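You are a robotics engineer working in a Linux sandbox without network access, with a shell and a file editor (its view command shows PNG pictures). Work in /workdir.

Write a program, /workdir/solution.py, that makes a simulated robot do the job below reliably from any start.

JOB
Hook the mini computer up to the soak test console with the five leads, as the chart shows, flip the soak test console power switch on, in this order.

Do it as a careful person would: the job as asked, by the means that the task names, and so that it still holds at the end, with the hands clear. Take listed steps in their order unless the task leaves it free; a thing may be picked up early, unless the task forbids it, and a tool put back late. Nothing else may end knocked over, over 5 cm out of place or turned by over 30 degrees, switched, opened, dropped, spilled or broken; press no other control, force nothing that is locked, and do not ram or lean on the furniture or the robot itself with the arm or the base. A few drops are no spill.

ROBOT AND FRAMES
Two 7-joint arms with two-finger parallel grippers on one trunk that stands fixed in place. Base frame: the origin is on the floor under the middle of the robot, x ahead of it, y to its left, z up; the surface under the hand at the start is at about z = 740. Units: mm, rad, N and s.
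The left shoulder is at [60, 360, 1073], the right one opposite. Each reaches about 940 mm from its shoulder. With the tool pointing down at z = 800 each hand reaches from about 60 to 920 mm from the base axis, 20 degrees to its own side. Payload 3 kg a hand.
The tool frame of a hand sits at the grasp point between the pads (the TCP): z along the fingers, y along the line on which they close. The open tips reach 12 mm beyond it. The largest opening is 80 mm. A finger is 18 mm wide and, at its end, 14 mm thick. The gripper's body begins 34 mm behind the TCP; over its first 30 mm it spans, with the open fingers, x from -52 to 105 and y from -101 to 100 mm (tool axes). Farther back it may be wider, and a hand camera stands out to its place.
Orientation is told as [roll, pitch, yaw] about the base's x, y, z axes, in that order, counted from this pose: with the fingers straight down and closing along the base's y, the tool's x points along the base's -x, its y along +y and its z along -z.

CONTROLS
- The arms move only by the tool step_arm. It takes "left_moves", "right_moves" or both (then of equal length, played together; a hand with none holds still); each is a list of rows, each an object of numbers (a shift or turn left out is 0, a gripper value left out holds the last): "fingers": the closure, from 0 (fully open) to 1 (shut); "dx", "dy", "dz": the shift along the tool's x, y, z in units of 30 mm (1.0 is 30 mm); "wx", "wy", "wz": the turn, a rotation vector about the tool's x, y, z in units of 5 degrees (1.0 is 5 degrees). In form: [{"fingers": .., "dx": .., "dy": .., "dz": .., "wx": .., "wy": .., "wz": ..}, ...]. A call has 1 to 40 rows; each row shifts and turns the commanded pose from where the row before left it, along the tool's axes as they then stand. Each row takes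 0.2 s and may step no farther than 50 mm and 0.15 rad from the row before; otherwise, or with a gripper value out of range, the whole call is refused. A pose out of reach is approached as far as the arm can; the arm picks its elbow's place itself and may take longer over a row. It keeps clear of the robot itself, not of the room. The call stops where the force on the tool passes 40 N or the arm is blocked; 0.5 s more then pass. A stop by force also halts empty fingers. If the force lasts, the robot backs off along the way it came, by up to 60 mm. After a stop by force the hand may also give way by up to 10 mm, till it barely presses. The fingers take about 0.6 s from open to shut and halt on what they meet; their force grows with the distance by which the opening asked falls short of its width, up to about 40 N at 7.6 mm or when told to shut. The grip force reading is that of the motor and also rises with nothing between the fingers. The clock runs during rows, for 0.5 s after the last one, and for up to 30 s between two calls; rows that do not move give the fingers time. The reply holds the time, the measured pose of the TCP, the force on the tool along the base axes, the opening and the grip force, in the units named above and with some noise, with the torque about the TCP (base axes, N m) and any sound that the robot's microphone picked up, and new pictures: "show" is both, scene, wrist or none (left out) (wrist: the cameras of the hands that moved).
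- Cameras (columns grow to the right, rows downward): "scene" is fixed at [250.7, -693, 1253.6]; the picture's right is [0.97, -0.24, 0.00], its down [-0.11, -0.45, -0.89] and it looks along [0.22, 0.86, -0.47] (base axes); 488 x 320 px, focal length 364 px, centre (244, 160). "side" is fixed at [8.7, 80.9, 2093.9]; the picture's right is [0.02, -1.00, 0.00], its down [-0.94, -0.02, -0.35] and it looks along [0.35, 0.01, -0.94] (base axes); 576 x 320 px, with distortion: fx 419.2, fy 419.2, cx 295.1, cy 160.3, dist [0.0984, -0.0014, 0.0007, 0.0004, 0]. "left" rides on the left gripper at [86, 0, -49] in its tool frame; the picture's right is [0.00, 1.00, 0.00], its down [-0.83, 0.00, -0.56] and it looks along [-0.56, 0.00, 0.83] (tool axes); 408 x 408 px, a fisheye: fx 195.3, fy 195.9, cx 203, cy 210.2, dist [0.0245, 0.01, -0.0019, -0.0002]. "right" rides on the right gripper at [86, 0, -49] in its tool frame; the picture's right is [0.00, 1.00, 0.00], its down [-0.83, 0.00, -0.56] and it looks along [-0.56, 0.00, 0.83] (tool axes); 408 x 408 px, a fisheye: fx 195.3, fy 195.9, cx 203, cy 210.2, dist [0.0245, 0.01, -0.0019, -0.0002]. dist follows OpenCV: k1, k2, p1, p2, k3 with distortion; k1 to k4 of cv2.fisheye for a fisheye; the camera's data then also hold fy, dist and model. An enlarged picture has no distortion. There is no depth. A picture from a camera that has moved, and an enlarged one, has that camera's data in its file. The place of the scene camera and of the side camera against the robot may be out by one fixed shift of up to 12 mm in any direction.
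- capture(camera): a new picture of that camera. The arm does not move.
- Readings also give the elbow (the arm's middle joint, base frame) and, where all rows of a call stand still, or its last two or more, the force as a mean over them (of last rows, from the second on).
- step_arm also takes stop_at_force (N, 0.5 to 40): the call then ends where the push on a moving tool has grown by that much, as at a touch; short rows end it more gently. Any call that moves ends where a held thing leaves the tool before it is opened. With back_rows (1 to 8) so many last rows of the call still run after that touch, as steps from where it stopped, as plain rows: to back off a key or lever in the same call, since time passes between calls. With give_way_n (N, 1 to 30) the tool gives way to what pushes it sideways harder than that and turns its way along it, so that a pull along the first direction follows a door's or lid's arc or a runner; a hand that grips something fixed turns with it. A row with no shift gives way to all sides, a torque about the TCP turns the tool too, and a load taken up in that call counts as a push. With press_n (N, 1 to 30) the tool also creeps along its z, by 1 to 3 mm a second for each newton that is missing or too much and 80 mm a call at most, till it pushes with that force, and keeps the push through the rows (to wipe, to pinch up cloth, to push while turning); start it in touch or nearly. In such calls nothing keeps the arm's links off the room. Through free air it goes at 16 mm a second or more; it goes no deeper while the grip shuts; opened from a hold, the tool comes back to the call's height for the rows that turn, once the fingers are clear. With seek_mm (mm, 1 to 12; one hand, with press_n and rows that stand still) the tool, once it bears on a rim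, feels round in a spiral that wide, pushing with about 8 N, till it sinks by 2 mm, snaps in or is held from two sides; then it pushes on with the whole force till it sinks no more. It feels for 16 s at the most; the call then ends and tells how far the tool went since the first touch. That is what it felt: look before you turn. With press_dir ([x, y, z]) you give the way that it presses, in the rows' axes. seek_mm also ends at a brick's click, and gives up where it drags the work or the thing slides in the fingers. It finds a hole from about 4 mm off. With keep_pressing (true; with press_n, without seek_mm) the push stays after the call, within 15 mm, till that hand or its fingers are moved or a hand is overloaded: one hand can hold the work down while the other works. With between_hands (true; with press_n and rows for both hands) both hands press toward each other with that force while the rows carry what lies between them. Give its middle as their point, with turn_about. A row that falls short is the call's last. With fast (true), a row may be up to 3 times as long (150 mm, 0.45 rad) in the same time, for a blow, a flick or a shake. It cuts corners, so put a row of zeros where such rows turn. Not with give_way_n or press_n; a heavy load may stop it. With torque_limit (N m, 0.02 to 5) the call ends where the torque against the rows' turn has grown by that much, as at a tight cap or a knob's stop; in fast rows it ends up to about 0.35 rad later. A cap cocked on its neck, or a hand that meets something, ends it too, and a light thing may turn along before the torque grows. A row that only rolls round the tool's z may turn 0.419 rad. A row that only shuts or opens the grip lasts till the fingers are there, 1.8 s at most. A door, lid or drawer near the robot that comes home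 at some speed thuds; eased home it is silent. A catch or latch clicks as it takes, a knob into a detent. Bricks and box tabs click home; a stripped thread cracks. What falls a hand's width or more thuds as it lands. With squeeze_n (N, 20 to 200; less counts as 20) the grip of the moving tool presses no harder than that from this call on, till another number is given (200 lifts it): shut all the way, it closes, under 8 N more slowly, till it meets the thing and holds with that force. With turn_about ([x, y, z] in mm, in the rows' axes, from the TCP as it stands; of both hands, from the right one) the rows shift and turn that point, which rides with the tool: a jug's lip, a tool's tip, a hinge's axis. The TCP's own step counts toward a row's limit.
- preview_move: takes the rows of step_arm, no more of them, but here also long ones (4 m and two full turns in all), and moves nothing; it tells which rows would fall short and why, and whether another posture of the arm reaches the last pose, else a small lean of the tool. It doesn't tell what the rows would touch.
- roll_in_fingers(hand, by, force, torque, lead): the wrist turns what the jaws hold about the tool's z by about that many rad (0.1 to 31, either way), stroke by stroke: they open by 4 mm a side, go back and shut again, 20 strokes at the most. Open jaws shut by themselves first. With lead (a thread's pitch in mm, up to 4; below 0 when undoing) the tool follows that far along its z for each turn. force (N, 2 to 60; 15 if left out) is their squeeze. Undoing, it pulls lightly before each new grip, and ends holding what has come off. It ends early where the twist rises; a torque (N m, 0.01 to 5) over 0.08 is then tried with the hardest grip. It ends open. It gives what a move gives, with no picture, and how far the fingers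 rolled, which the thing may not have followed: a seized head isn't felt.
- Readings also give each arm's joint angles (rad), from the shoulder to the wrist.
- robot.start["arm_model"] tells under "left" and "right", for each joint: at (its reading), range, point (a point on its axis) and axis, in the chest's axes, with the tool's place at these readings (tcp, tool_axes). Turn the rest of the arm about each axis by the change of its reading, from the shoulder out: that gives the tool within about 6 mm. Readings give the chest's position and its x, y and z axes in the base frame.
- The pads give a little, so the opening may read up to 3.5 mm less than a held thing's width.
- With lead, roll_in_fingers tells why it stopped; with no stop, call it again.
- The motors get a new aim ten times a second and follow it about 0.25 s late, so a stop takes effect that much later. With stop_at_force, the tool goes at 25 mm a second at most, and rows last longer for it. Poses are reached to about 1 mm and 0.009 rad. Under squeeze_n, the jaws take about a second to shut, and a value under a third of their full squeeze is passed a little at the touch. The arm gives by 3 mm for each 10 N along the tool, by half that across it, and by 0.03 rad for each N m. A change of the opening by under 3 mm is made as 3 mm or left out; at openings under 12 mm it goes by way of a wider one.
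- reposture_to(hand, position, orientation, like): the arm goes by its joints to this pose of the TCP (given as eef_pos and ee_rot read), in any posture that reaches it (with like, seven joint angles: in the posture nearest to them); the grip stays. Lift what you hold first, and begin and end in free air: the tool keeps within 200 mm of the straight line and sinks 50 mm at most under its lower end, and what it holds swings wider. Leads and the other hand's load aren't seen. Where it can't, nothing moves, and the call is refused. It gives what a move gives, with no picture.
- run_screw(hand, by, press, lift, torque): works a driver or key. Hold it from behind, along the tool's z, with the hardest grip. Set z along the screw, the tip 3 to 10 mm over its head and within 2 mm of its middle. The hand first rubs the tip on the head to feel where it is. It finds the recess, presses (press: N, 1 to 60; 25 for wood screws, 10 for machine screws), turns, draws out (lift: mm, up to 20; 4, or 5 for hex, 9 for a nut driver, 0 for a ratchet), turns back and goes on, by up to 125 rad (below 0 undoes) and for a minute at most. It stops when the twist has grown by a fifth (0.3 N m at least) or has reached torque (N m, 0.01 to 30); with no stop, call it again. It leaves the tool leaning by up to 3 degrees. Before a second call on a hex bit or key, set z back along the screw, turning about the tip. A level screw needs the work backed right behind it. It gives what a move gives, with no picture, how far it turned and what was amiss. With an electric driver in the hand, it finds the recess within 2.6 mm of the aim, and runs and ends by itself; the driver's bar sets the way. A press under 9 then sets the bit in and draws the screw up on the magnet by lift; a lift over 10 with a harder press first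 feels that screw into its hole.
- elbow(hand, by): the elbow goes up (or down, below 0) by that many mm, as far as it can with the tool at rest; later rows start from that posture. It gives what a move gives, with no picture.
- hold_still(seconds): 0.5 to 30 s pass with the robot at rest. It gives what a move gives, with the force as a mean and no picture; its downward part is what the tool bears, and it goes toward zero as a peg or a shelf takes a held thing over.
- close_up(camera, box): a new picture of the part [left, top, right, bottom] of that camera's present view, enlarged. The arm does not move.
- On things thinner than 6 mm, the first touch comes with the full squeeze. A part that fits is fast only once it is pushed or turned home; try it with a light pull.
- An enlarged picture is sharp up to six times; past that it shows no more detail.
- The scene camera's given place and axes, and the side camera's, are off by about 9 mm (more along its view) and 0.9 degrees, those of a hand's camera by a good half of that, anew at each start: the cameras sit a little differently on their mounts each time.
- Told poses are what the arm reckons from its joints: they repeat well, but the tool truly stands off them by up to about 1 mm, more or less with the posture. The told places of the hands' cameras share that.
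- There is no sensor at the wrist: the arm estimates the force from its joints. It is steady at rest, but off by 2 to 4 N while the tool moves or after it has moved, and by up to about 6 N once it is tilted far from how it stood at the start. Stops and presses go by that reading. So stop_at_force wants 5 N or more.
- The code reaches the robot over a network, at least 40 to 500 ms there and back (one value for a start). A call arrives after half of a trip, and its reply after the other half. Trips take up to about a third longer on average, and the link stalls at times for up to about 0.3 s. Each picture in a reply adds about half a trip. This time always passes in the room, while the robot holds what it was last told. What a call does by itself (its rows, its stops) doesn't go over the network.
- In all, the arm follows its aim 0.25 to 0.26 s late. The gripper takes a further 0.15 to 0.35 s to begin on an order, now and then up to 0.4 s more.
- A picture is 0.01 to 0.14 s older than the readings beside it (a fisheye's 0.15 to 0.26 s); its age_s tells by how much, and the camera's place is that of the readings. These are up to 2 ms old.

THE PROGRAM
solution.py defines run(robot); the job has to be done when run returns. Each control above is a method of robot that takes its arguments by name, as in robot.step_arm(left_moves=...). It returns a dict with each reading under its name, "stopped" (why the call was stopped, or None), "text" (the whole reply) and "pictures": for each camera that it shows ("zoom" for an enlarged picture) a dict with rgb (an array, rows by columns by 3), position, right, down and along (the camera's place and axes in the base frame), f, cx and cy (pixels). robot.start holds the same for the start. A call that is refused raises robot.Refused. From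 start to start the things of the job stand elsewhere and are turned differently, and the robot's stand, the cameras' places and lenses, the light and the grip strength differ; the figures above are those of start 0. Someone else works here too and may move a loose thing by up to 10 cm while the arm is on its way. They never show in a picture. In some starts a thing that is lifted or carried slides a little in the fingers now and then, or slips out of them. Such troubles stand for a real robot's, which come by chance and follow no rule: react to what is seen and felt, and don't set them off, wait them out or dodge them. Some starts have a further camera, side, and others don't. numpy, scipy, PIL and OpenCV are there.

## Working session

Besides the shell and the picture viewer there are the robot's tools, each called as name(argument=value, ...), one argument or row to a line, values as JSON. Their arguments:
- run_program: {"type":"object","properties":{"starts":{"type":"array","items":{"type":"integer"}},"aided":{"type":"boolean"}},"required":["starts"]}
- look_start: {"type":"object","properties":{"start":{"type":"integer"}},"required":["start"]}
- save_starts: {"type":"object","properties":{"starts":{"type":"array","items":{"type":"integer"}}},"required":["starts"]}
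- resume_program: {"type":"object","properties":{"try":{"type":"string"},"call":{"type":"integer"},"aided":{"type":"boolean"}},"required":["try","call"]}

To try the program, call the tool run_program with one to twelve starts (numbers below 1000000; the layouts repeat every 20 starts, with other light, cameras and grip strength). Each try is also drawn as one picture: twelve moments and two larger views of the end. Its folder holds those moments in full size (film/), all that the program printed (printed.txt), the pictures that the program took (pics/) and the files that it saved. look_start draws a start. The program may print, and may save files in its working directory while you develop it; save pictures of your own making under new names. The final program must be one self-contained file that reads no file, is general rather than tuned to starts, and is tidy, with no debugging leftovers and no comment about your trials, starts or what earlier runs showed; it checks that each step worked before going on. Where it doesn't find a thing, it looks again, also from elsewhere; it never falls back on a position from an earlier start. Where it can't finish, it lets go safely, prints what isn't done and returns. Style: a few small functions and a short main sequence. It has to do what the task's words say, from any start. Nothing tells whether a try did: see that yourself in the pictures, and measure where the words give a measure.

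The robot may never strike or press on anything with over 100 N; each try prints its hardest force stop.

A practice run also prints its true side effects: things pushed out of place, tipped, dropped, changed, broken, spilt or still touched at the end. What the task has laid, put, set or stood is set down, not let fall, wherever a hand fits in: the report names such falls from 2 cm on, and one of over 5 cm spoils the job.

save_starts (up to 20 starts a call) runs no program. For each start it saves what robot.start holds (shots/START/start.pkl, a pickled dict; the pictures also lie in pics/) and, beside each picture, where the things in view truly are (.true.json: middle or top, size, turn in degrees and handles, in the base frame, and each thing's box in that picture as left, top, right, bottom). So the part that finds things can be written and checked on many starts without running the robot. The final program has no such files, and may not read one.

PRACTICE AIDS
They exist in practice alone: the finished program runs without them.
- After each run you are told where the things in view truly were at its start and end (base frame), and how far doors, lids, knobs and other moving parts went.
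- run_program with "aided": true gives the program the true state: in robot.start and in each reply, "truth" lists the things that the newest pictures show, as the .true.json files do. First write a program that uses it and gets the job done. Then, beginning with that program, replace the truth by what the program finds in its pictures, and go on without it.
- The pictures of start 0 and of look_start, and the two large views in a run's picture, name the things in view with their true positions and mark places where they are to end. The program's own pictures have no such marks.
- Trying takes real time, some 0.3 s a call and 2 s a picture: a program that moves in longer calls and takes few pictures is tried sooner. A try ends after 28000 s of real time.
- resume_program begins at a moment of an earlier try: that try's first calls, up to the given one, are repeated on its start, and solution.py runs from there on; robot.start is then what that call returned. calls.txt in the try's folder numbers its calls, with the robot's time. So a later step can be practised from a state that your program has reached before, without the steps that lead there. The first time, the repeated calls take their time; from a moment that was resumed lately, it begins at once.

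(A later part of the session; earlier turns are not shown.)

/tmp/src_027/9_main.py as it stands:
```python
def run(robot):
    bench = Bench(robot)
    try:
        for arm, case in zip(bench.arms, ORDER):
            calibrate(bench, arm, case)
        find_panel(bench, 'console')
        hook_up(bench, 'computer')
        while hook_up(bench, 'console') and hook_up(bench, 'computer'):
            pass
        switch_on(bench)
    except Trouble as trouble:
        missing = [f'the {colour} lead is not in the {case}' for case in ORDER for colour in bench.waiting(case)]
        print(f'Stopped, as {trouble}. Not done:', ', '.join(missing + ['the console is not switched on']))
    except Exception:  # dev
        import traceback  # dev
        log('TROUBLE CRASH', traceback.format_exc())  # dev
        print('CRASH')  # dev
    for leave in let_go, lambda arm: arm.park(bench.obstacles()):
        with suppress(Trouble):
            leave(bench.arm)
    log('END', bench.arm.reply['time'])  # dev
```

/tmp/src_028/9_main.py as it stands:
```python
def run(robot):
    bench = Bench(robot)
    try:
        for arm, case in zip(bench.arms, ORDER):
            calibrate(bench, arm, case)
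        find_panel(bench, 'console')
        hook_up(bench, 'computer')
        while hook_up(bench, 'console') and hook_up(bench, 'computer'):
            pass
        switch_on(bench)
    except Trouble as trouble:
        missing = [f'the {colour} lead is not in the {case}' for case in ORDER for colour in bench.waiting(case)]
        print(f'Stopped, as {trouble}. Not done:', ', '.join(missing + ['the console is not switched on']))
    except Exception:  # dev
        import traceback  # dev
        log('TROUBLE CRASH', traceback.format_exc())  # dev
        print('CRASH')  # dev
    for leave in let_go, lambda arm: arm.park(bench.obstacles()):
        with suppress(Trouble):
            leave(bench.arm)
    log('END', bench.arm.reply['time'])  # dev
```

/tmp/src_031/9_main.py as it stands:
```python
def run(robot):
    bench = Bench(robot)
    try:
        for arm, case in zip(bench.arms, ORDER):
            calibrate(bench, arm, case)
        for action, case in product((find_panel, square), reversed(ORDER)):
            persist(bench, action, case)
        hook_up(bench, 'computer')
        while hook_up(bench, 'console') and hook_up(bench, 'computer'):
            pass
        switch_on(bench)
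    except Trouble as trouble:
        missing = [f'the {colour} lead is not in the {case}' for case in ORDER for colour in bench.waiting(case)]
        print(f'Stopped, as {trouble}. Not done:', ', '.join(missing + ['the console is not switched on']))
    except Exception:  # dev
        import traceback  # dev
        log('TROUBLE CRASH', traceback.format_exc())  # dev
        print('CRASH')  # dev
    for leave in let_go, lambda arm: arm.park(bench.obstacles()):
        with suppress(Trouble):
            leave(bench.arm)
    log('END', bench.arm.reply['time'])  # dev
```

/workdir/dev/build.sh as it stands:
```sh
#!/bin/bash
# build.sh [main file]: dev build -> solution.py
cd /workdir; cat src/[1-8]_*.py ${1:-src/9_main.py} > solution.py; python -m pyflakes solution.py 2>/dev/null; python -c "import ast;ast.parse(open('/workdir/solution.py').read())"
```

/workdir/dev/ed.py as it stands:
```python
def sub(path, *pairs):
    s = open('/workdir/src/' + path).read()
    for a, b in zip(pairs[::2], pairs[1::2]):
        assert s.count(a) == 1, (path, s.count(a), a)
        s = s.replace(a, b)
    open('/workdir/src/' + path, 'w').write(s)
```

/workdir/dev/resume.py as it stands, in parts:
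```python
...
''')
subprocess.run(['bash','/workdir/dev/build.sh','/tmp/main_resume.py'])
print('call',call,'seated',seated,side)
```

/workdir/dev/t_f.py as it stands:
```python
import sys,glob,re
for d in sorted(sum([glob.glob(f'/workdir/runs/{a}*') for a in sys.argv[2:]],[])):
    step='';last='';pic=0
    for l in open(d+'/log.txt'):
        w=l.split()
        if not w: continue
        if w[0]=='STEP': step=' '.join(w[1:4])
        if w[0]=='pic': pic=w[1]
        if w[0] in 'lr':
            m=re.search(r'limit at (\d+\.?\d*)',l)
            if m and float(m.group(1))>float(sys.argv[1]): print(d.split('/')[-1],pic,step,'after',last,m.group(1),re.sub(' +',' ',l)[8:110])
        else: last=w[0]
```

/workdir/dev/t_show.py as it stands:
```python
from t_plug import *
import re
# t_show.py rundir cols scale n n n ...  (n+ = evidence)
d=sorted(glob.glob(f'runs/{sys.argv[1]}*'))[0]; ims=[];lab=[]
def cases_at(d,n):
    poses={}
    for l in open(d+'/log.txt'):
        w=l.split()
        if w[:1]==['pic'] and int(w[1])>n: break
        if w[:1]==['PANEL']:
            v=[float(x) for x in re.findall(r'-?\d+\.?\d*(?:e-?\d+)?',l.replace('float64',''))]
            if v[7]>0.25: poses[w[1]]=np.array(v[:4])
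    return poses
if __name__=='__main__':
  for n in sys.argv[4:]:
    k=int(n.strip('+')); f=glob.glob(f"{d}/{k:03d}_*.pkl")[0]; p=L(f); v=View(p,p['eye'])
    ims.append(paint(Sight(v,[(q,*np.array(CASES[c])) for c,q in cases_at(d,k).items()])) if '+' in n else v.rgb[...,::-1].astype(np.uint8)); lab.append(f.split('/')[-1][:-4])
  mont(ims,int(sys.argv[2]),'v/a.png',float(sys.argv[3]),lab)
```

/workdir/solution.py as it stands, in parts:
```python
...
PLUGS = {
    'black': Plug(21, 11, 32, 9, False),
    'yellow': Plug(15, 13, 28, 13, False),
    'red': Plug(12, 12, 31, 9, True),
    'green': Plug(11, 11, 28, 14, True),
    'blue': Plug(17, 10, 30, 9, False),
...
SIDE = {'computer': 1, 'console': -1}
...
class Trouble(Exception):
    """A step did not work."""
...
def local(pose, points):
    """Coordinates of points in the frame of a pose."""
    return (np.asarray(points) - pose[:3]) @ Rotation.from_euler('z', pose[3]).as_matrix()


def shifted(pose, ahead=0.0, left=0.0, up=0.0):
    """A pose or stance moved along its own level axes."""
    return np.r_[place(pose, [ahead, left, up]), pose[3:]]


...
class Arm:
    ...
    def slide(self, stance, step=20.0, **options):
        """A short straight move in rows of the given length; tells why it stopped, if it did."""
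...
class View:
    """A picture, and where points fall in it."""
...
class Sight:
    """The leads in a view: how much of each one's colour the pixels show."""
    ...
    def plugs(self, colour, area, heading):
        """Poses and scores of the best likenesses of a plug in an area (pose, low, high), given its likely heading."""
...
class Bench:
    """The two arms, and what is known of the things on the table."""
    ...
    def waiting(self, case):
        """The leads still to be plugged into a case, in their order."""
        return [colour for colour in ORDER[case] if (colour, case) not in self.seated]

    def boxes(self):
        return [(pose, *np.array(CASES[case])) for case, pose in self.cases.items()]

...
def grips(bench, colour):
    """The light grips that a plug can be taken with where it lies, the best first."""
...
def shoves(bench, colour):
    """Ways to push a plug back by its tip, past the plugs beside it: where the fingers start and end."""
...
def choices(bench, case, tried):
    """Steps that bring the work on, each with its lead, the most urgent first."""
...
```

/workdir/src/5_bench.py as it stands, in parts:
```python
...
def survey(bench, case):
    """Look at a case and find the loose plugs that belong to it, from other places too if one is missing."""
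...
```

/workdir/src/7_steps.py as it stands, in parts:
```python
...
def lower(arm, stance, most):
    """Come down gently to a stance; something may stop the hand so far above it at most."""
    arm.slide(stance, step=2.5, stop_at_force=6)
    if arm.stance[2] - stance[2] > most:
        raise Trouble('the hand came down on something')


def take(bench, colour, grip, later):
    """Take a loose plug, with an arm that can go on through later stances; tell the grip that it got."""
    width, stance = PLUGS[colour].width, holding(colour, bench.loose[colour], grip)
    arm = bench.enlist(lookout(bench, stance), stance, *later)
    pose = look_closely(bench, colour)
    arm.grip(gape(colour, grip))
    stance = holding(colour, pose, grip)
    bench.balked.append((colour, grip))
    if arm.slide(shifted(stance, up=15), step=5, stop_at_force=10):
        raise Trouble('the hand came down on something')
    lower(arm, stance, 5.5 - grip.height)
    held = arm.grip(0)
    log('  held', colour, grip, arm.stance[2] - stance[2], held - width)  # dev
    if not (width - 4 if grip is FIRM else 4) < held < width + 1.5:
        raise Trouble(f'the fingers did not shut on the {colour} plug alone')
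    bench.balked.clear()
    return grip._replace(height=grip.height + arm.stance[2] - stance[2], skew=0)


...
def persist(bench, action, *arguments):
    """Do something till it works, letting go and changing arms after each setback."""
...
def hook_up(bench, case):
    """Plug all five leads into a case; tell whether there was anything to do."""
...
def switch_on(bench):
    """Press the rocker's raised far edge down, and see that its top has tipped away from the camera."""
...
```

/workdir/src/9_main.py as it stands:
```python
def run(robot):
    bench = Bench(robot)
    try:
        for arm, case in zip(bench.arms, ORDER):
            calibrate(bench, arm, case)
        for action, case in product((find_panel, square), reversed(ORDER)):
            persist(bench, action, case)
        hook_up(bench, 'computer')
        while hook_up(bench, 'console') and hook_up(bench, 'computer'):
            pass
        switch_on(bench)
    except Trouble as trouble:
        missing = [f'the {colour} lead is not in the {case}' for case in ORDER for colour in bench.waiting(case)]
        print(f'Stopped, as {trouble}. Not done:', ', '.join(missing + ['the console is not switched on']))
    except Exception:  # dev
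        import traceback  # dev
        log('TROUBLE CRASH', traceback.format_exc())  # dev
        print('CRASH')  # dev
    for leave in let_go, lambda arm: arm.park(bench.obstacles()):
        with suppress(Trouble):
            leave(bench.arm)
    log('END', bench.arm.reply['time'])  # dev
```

```bash
cd /workdir; cat > /tmp/e2.py <<'E'
import sys; sys.path.insert(0,'/workdir/dev')
from ed import sub
sub('7_steps.py',
'''    arm.slide(stance, step=2.5, stop_at_force=6)
    if arm.stance[2] - stance[2] > most:''','''    if arm.stance[2] - stance[2] < 20 or not arm.slide(shifted(stance, up=15), step=5, stop_at_force=10):
        arm.slide(stance, step=2.5, stop_at_force=6)
    if arm.stance[2] - stance[2] > most:''',
'''    if arm.slide(shifted(stance, up=15), step=5, stop_at_force=10):
        raise Trouble('the hand came down on something')
    lower(''','''    lower(''')
E
python /tmp/e2.py; bash dev/build.sh; cat > dev/t_ch.py <<'E'
import sys; run,k,case=sys.argv[1:4]; done=sys.argv[4:]; sys.argv=['',run]
from t_show import *
import solution,time; solution.log=lambda *a: None
k=int(k); b=Bench.__new__(Bench); b.cases=cases_at(d,k); b.seated={(c,'computer') for c in PLUGS} if case=='console' else set()
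b.seated|={(c,case) for c in done}; b.balked=[]; b.ajar=None
p=L(glob.glob(f'{d}/{k:03d}_*.pkl')[0]); v=View(p,p['eye']); b.sight=Sight(v,b.boxes()); m=-100+40*SIDE[case]; b.edge={case:200}
b.loose={c:b.sight.plugs(c,(b.cases[case],(-265,m-250),(50,m+250)),1.2*SIDE[case])[0][0] for c in b.waiting(case)}
t=time.time(); b.grips={c:grips(b,c) for c in b.loose}; print(time.time()-t)
for c,q in b.loose.items(): print(c,local(b.cases[case],q[:3]).round(),round(q[3],2),len(b.grips[c]),[tuple(g) for g in b.grips[c][:3]],len(list(shoves(b,c))))
print([(s.__name__,c) for s,c in choices(b,case,Counter())])
E
cd dev; cd ..; PYTHONPATH=dev:. python dev/t_ch.py 031_start25 62 console;  PYTHONPATH=dev:. python dev/t_ch.py 031_start39 59 console; PYTHONPATH=dev:. python dev/t_ch.py 031_start30 62 console
```

```text
Traceback (most recent call last):
  File "/workdir/dev/t_ch.py", line 2, in <module>
    from t_show import *
  File "/workdir/dev/t_show.py", line 1, in <module>
    from t_plug import *
  File "/workdir/dev/t_plug.py", line 1, in <module>
    from t_ev import *
  File "/workdir/dev/t_ev.py", line 1, in <module>
    from t_cal import *
  File "/workdir/dev/t_cal.py", line 2, in <module>
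    from solution import *
  File "/workdir/solution.py", line 15, in <module>
    import cv2
ModuleNotFoundError: No module named 'cv2'
Traceback (most recent call last):
  File "/workdir/dev/t_ch.py", line 2, in <module>
    from t_show import *
  File "/workdir/dev/t_show.py", line 1, in <module>
    from t_plug import *
  File "/workdir/dev/t_plug.py", line 1, in <module>
    from t_ev import *
  File "/workdir/dev/t_ev.py", line 1, in <module>
    from t_cal import *
  File "/workdir/dev/t_cal.py", line 2, in <module>
    from solution import *
  File "/workdir/solution.py", line 15, in <module>
    import cv2
ModuleNotFoundError: No module named 'cv2'
Traceback (most recent call last):
  File "/workdir/dev/t_ch.py", line 2, in <module>
    from t_show import *
  File "/workdir/dev/t_show.py", line 1, in <module>
    from t_plug import *
  File "/workdir/dev/t_plug.py", line 1, in <module>
    from t_ev import *
  File "/workdir/dev/t_ev.py", line 1, in <module>
    from t_cal import *
  File "/workdir/dev/t_cal.py", line 2, in <module>
    from solution import *
  File "/workdir/solution.py", line 15, in <module>
    import cv2
ModuleNotFoundError: No module named 'cv2'
```

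```bash
cd /workdir; python dev/t_ch.py 031_start25 62 console;  python dev/t_ch.py 031_start39 59 console; python dev/t_ch.py 031_start30 62 console; cat > dev/b_shove.py <<'E'
def body(bench):
    survey(bench, 'console')
    persist(bench, shove, 'console', 'black', 0)
    survey(bench, 'console')
    persist(bench, shove, 'console', 'green', 0)
    survey(bench, 'console')
    persist(bench, shove, 'console', 'red', 0)
    hook_up(bench, 'console')
    switch_on(bench)
E
python dev/resume.py 031_start39 59 dev/b_shove.py
```

```text
0.4995858669281006
black [-146. -118.  -36.] -1.92 9 [(27, 4.0, 0, 0.55), (27, 4.0, -0.55, 0.3), (32, 4.0, -0.3, 0.3)] 10
red [-119. -141.  -36.] -1.56 36 [(7, 4.0, 0, 0), (7, 4.0, 0.17, 0), (12, 4.0, 0, 0.3)] 7
yellow [-115. -255.  -36.] -1.68 86 [(17, 4.0, 0, 0), (12, 4.0, 0, 0), (22, 4.0, 0, 0)] 9
blue [-231. -133.  -37.] -1.45 105 [(17, 4.0, 0, 0), (12, 4.0, 0, 0), (7, 4.0, 0, 0)] 12
green [-188. -199.  -36.] -1.33 105 [(17, 4.0, 0, 0), (22, 4.0, 0, 0), (12, 4.0, 0, 0)] 12
[('stage', 'black'), ('plug_in', 'black'), ('move', 'black'), ('plug_in', 'black'), ('move', 'red'), ('shove', 'black'), ('shove', 'red'), ('rake', 'black')]
0.5058245658874512
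black [-204.  -98.  -36.] -1.77 8 [(27, 4.0, 0, 0.55), (32, 4.0, 0, 0.55), (22, 4.0, -0.3, 0.55)] 1
red [-186. -114.  -36.] -1.65 20 [(-3, 4.0, 0, 0), (-3, 4.0, 0.17, 0), (-3, 4.0, 0.33, 0)] 4
yellow [-119. -207.  -36.] -1.13 101 [(17, 4.0, 0, 0), (22, 4.0, 0, 0), (27, 4.0, 0, 0)] 8
blue [-223. -175.  -37.] -1.51 104 [(17, 4.0, 0, 0), (2, 4.0, 0, 0), (7, 4.0, 0, 0)] 11
green [-189. -242.  -36.] -1.44 105 [(17, 4.0, 0, 0), (12, 4.0, 0, 0), (22, 4.0, 0, 0)] 12
[('stage', 'black'), ('plug_in', 'black'), ('move', 'black'), ('plug_in', 'black'), ('move', 'red'), ('shove', 'black'), ('shove', 'red'), ('rake', 'black')]
0.5084762573242188
black [-145. -101.  -36.] -2.11 100 [(17, 4.0, 0, 0), (12, 4.0, 0, 0), (22, 4.0, 0, 0)] 12
red [-201.  -93.  -36.] -2.07 100 [(22, 4.0, 0, 0), (27, 4.0, 0, 0), (17, 4.0, 0, 0)] 12
yellow [-117. -239.  -36.] -1.42 96 [(17, 4.0, 0, 0), (12, 4.0, 0, 0), (22, 4.0, 0, 0)] 9
blue [-192. -213.  -37.] -1.67 105 [(17, 4.0, 0, 0), (12, 4.0, 0, 0), (22, 4.0, 0, 0)] 12
green [-164.   10.  -36.] -1.58 105 [(17, 4.0, 0, 0), (22, 4.0, 0, 0), (12, 4.0, 0, 0)] 12
[('move', 'green'), ('plug_in', 'black'), ('move', 'black'), ('plug_in', 'black'), ('shove', 'black'), ('rake', 'black')]
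call 406 seated [('green', 'computer'), ('yellow', 'computer'), ('blue', 'computer'), ('black', 'computer'), ('red', 'computer')] right
```

resume_program(
  try="031_start39",
  call=406,
  aided=true,
)

```text
start 39: the program ran to its end; ended at 1123 s after 347 calls; force stops 1, the hardest at 40 N; side effects: none; picture: runs/033_start39/film.png
truly, at the start (base frame, mm): red power lead middle [481.0, -64.0, 743.0]; red power plug middle [454.0, 170.0, 746.0], turned 3.0 degrees; red power plug middle [506.0, -298.0, 746.0], turned -175.0 degrees; black video lead middle [536.0, 124.0, 742.0]; black video plug middle [553.0, 361.0, 745.0], turned -4.0 degrees; black video plug middle [519.0, -114.0, 745.0], turned 175.0 degrees; blue usb lead middle [367.0, 73.0, 742.0]; blue usb plug middle [358.0, 311.0, 745.0], turned 2.0 degrees; blue usb plug middle [377.0, -164.0, 745.0], turned -178.0 degrees; yellow network lead middle [500.0, 35.0, 743.0]; yellow network plug middle [492.0, 274.0, 746.0], turned 0.0 degrees; yellow network plug middle [521.0, -201.0, 747.0], turned -168.0 degrees; green sound lead middle [410.0, -10.0, 742.0]; green sound plug middle [409.0, 229.0, 745.0], turned 0.0 degrees; green sound plug middle [411.0, -249.0, 745.0], turned -180.0 degrees; soak test console power switch middle [613.0, -153.0, 839.0], turned to -0.0 degrees (shut 0.0, open 26.0)
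truly, at the end (base frame, mm): red power lead middle [489.0, 170.0, 762.0]; red power plug middle [584.0, 337.0, 782.0], turned -89.0 degrees; red power plug middle [583.0, 13.0, 781.0], turned -92.0 degrees; black video lead middle [473.0, 178.0, 755.0]; black video plug middle [582.0, 303.0, 781.0], turned -89.0 degrees; black video plug middle [582.0, 48.0, 781.0], turned -90.0 degrees; blue usb lead middle [490.0, 66.0, 765.0]; blue usb plug middle [583.0, 233.0, 782.0], turned -89.0 degrees; blue usb plug middle [583.0, -91.0, 782.0], turned -90.0 degrees; yellow network lead middle [497.0, 54.0, 760.0]; yellow network plug middle [586.0, 200.0, 782.0], turned -90.0 degrees; yellow network plug middle [586.0, -56.0, 782.0], turned -89.0 degrees; green sound lead middle [479.0, 11.0, 759.0]; green sound plug middle [587.0, 141.0, 782.0], turned -90.0 degrees; green sound plug middle [587.0, -125.0, 782.0], turned -90.0 degrees; soak test console power switch middle [635.0, -157.0, 839.0], turned to 26.0 degrees (shut 0.0, open 26.0)
truly, parts that move: soak test console power switch turns from 0 (shut) to 26 (open) degrees: -0 at the start, -0 to 26 on the way, 26 at the end
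```

```bash
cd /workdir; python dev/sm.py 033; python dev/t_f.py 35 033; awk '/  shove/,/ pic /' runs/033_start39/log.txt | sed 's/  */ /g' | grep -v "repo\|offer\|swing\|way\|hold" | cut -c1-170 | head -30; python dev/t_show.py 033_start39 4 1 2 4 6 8
```

```text
033_start39 |Sbla ! Pbla Mbla ! Mred ! Sbla Sbla Pbla Sred Pred ~ Syel Pyel Sblu Pblu Sgre Pgre sw sw END 1123.4
     9:the fingers did not shut on the black plug alone
     12:the fingers did not shut on the black plug alone
     15:the hand came down on something
 shove [388.38 -81.47 758.62 2.93 0.3 ] [399.55 -28.64 758.62 2.93 0.3 ]
 r step 592.6 [388.4 -81.1 820.7] [ 0. -0.3 2.93] F [ 0.7 -0.1 0.5] w 3.4 q [-0.65 0.74 1.17 2.44 -0.72 0.77 -1.82] 
 r step 595.2 [388.2 -80.9 773.8] [ 0. -0.3 2.93] F [ 2.1 -0.9 -0.5] w 3.4 q [-0.53 0.81 1. 2.41 -0.82 0.7 -1.78] 
 r step 596.9 [388.7 -81.2 759.1] [ 0. -0.3 2.93] F [ 1.6 -0.2 -0.5] w 3.4 q [-0.49 0.83 0.96 2.39 -0.85 0.67 -1.77] 
 r step 600.3 [399.4 -28. 758.7] [ 0. -0.3 2.93] F [ 1.2 -0.8 -0.6] w 3.4 q [-0.35 0.89 0.94 2.26 -0.82 0.72 -1.73] 
 r step 601.6 [399. -28.3 829.3] [ 0. -0.3 2.93] F [ 0.2 -0.8 -1.4] w 3.4 q [-0.5 0.79 1.15 2.31 -0.7 0.83 -1.77] 
 r step 609.6 [493.7 -93.7 982.3] [0. 0.2 0. ] F [ 2. -1.6 -0.7] w 79.9 q [-0.46 0.15 1. 2.18 -0.02 1.05 0.56] 
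 pic 3 panel
 shove [ 414.05 -232.99 756.5 0.13 0. ] [ 407.05 -179.45 756.5 0.13 0. ]
 r step 615.5 [ 413.9 -233. 818.9] [-0. 0. 0.13] F [-1.5 -1.7 0.8] w 3.1 q [-0.89 0.28 1.06 2.74 -0.77 0.36 0.77] 
 r step 618.0 [ 413.9 -232.9 771.6] [-0. 0. 0.13] F [ 1.5 -1.5 0.8] w 3.1 q [-0.59 0.44 0.71 2.66 -1.1 0.31 1.02] 
 r step 619.8 [ 414. -233.4 756.6] [-0. 0. 0.13] F [ 0.9 -1.3 0.4] w 3.1 q [-0.53 0.48 0.63 2.62 -1.19 0.3 1.09] 
 r step 623.1 [ 406.8 -178.4 756.6] [-0. 0. 0.13] F [ 0.8 -1.6 0.8] w 3.1 q [-0.43 0.53 0.68 2.58 -1.18 0.35 1.21] 
 r step 624.5 [ 407.2 -178.9 829.3] [-0. 0. 0.13] F [ 0.1 -0.8 0.6] w 3.1 q [-0.8 0.3 1.13 2.7 -0.73 0.41 0.88] 
 r step 627.9 [494. -94. 981.8] [0. 0.2 0. ] F [-0.2 -0.8 -0.1] w 80.0 q [-0.75 0.32 1.32 2.17 -0.23 1.08 0.71] 
 pic 5 panel
 shove [411.46 -93.03 756.5 -0.18 0. ] [421.05 -39.89 756.5 -0.18 0. ]
 r step 633.4 [411.1 -92.7 818.6] [ 0. 0. -0.18] F [ 0.9 -1.3 0.5] w 4.0 q [-0.31 0.38 0.85 2.54 -0.7 0.44 1.33] 
 r step 636.0 [411.7 -92.6 771.7] [ 0. 0. -0.18] F [-0.9 -0.8 0.9] w 4.0 q [-0.14 0.5 0.64 2.48 -0.9 0.38 1.48] 
 r step 637.7 [411.6 -92.6 756.7] [ 0. 0. -0.18] F [ 1.1 -1.3 1.2] w 4.0 q [-0.11 0.55 0.59 2.46 -0.97 0.36 1.53] 
 r step 641.1 [420.8 -39.1 756.7] [-0. 0. -0.18] F [ 0.9 -1.2 -0.9] w 3.8 q [-0.02 0.62 0.62 2.34 -0.92 0.44 1.55] 
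 r step 642.5 [421. -39.8 829.7] [ 0. 0. -0.18] F [ 2.4 -1.2 -0.2] w 4.0 q [-0.21 0.45 0.86 2.41 -0.69 0.53 1.4 ] 
 r step 646.0 [493.9 -94. 982.4] [ 0. 0.2 -0. ] F [-0.7 -0.5 -0.8] w 80.0 q [-0.71 0.26 1.27 2.18 -0.16 1.06 0.67] 
 pic 7 panel
 shove [403.12 -41.2 756.5 -0.01 0. ] [403.84 12.8 756.5 -0.01 0. ]
 l step 741.4 [402.8 -41.4 819. ] [ 0. 0. -0.01] F [1.1 0. 1. ] w 3.4 q [ 0.79 0.39 0.07 2.29 -0.05 0.46 0.89] 
 l step 744.0 [403.5 -41.4 771.1] [ 0. 0. -0.01] F [ 1.6 -1.1 1.8] w 3.4 q [ 0.8 0.51 0.05 2.27 -0.07 0.36 0.9 ] 
 l step 745.8 [403.3 -40.9 756.6] [ 0. 0. -0.01] F [0.1 1.8 2.7] w 3.4 q [ 0.81 0.55 0.05 2.25 -0.07 0.34 0.9 ] 
 l step 749.1 [404.1 13.1 757. ] [-0. 0. -0.01] F [-0.3 -0.9 0.7] w 3.4 q [ 0.73 0.49 0.04 2.39 -0.07 0.26 0.83] 
 l step 750.5 [403.9 13.6 829.1] [ 0. 0. -0.01] F [1.4 0.6 0.5] w 3.4 q [ 0.71 0.29 0.07 2.44 -0.05 0.42 0.81] 
```

View /workdir/v/a.png

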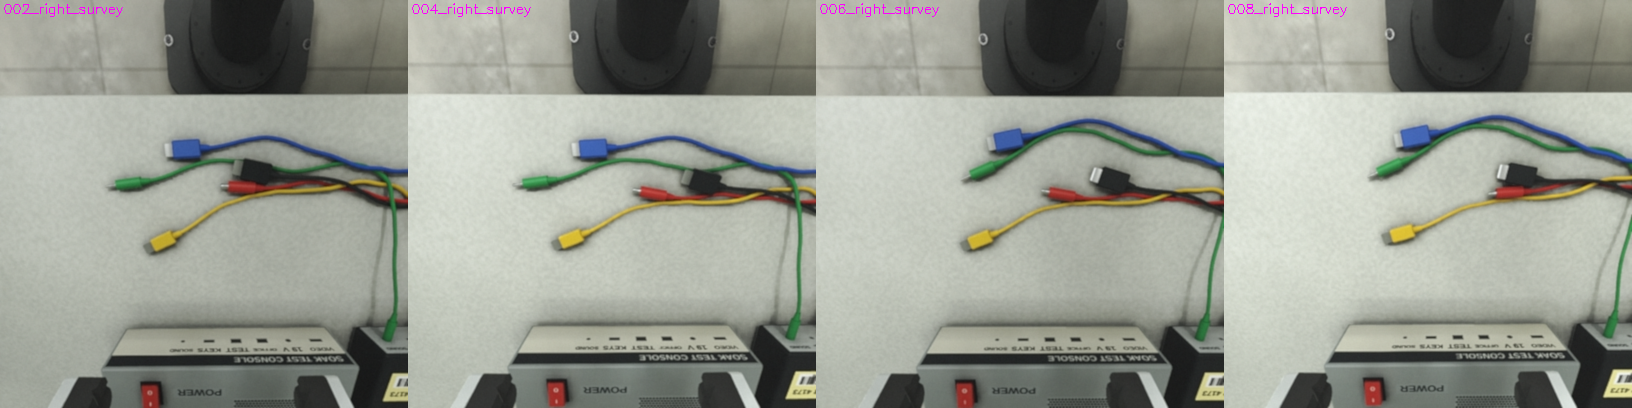

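```bash
cd /workdir; bash dev/build.sh; rm -rf /tmp/src_034; cp -r src /tmp/src_034; tail -5 solution.py
```

```text
        print('CRASH')  # dev
    for leave in let_go, lambda arm: arm.park(bench.obstacles()):
        with suppress(Trouble):
            leave(bench.arm)
    log('END', bench.arm.reply['time'])  # dev
```

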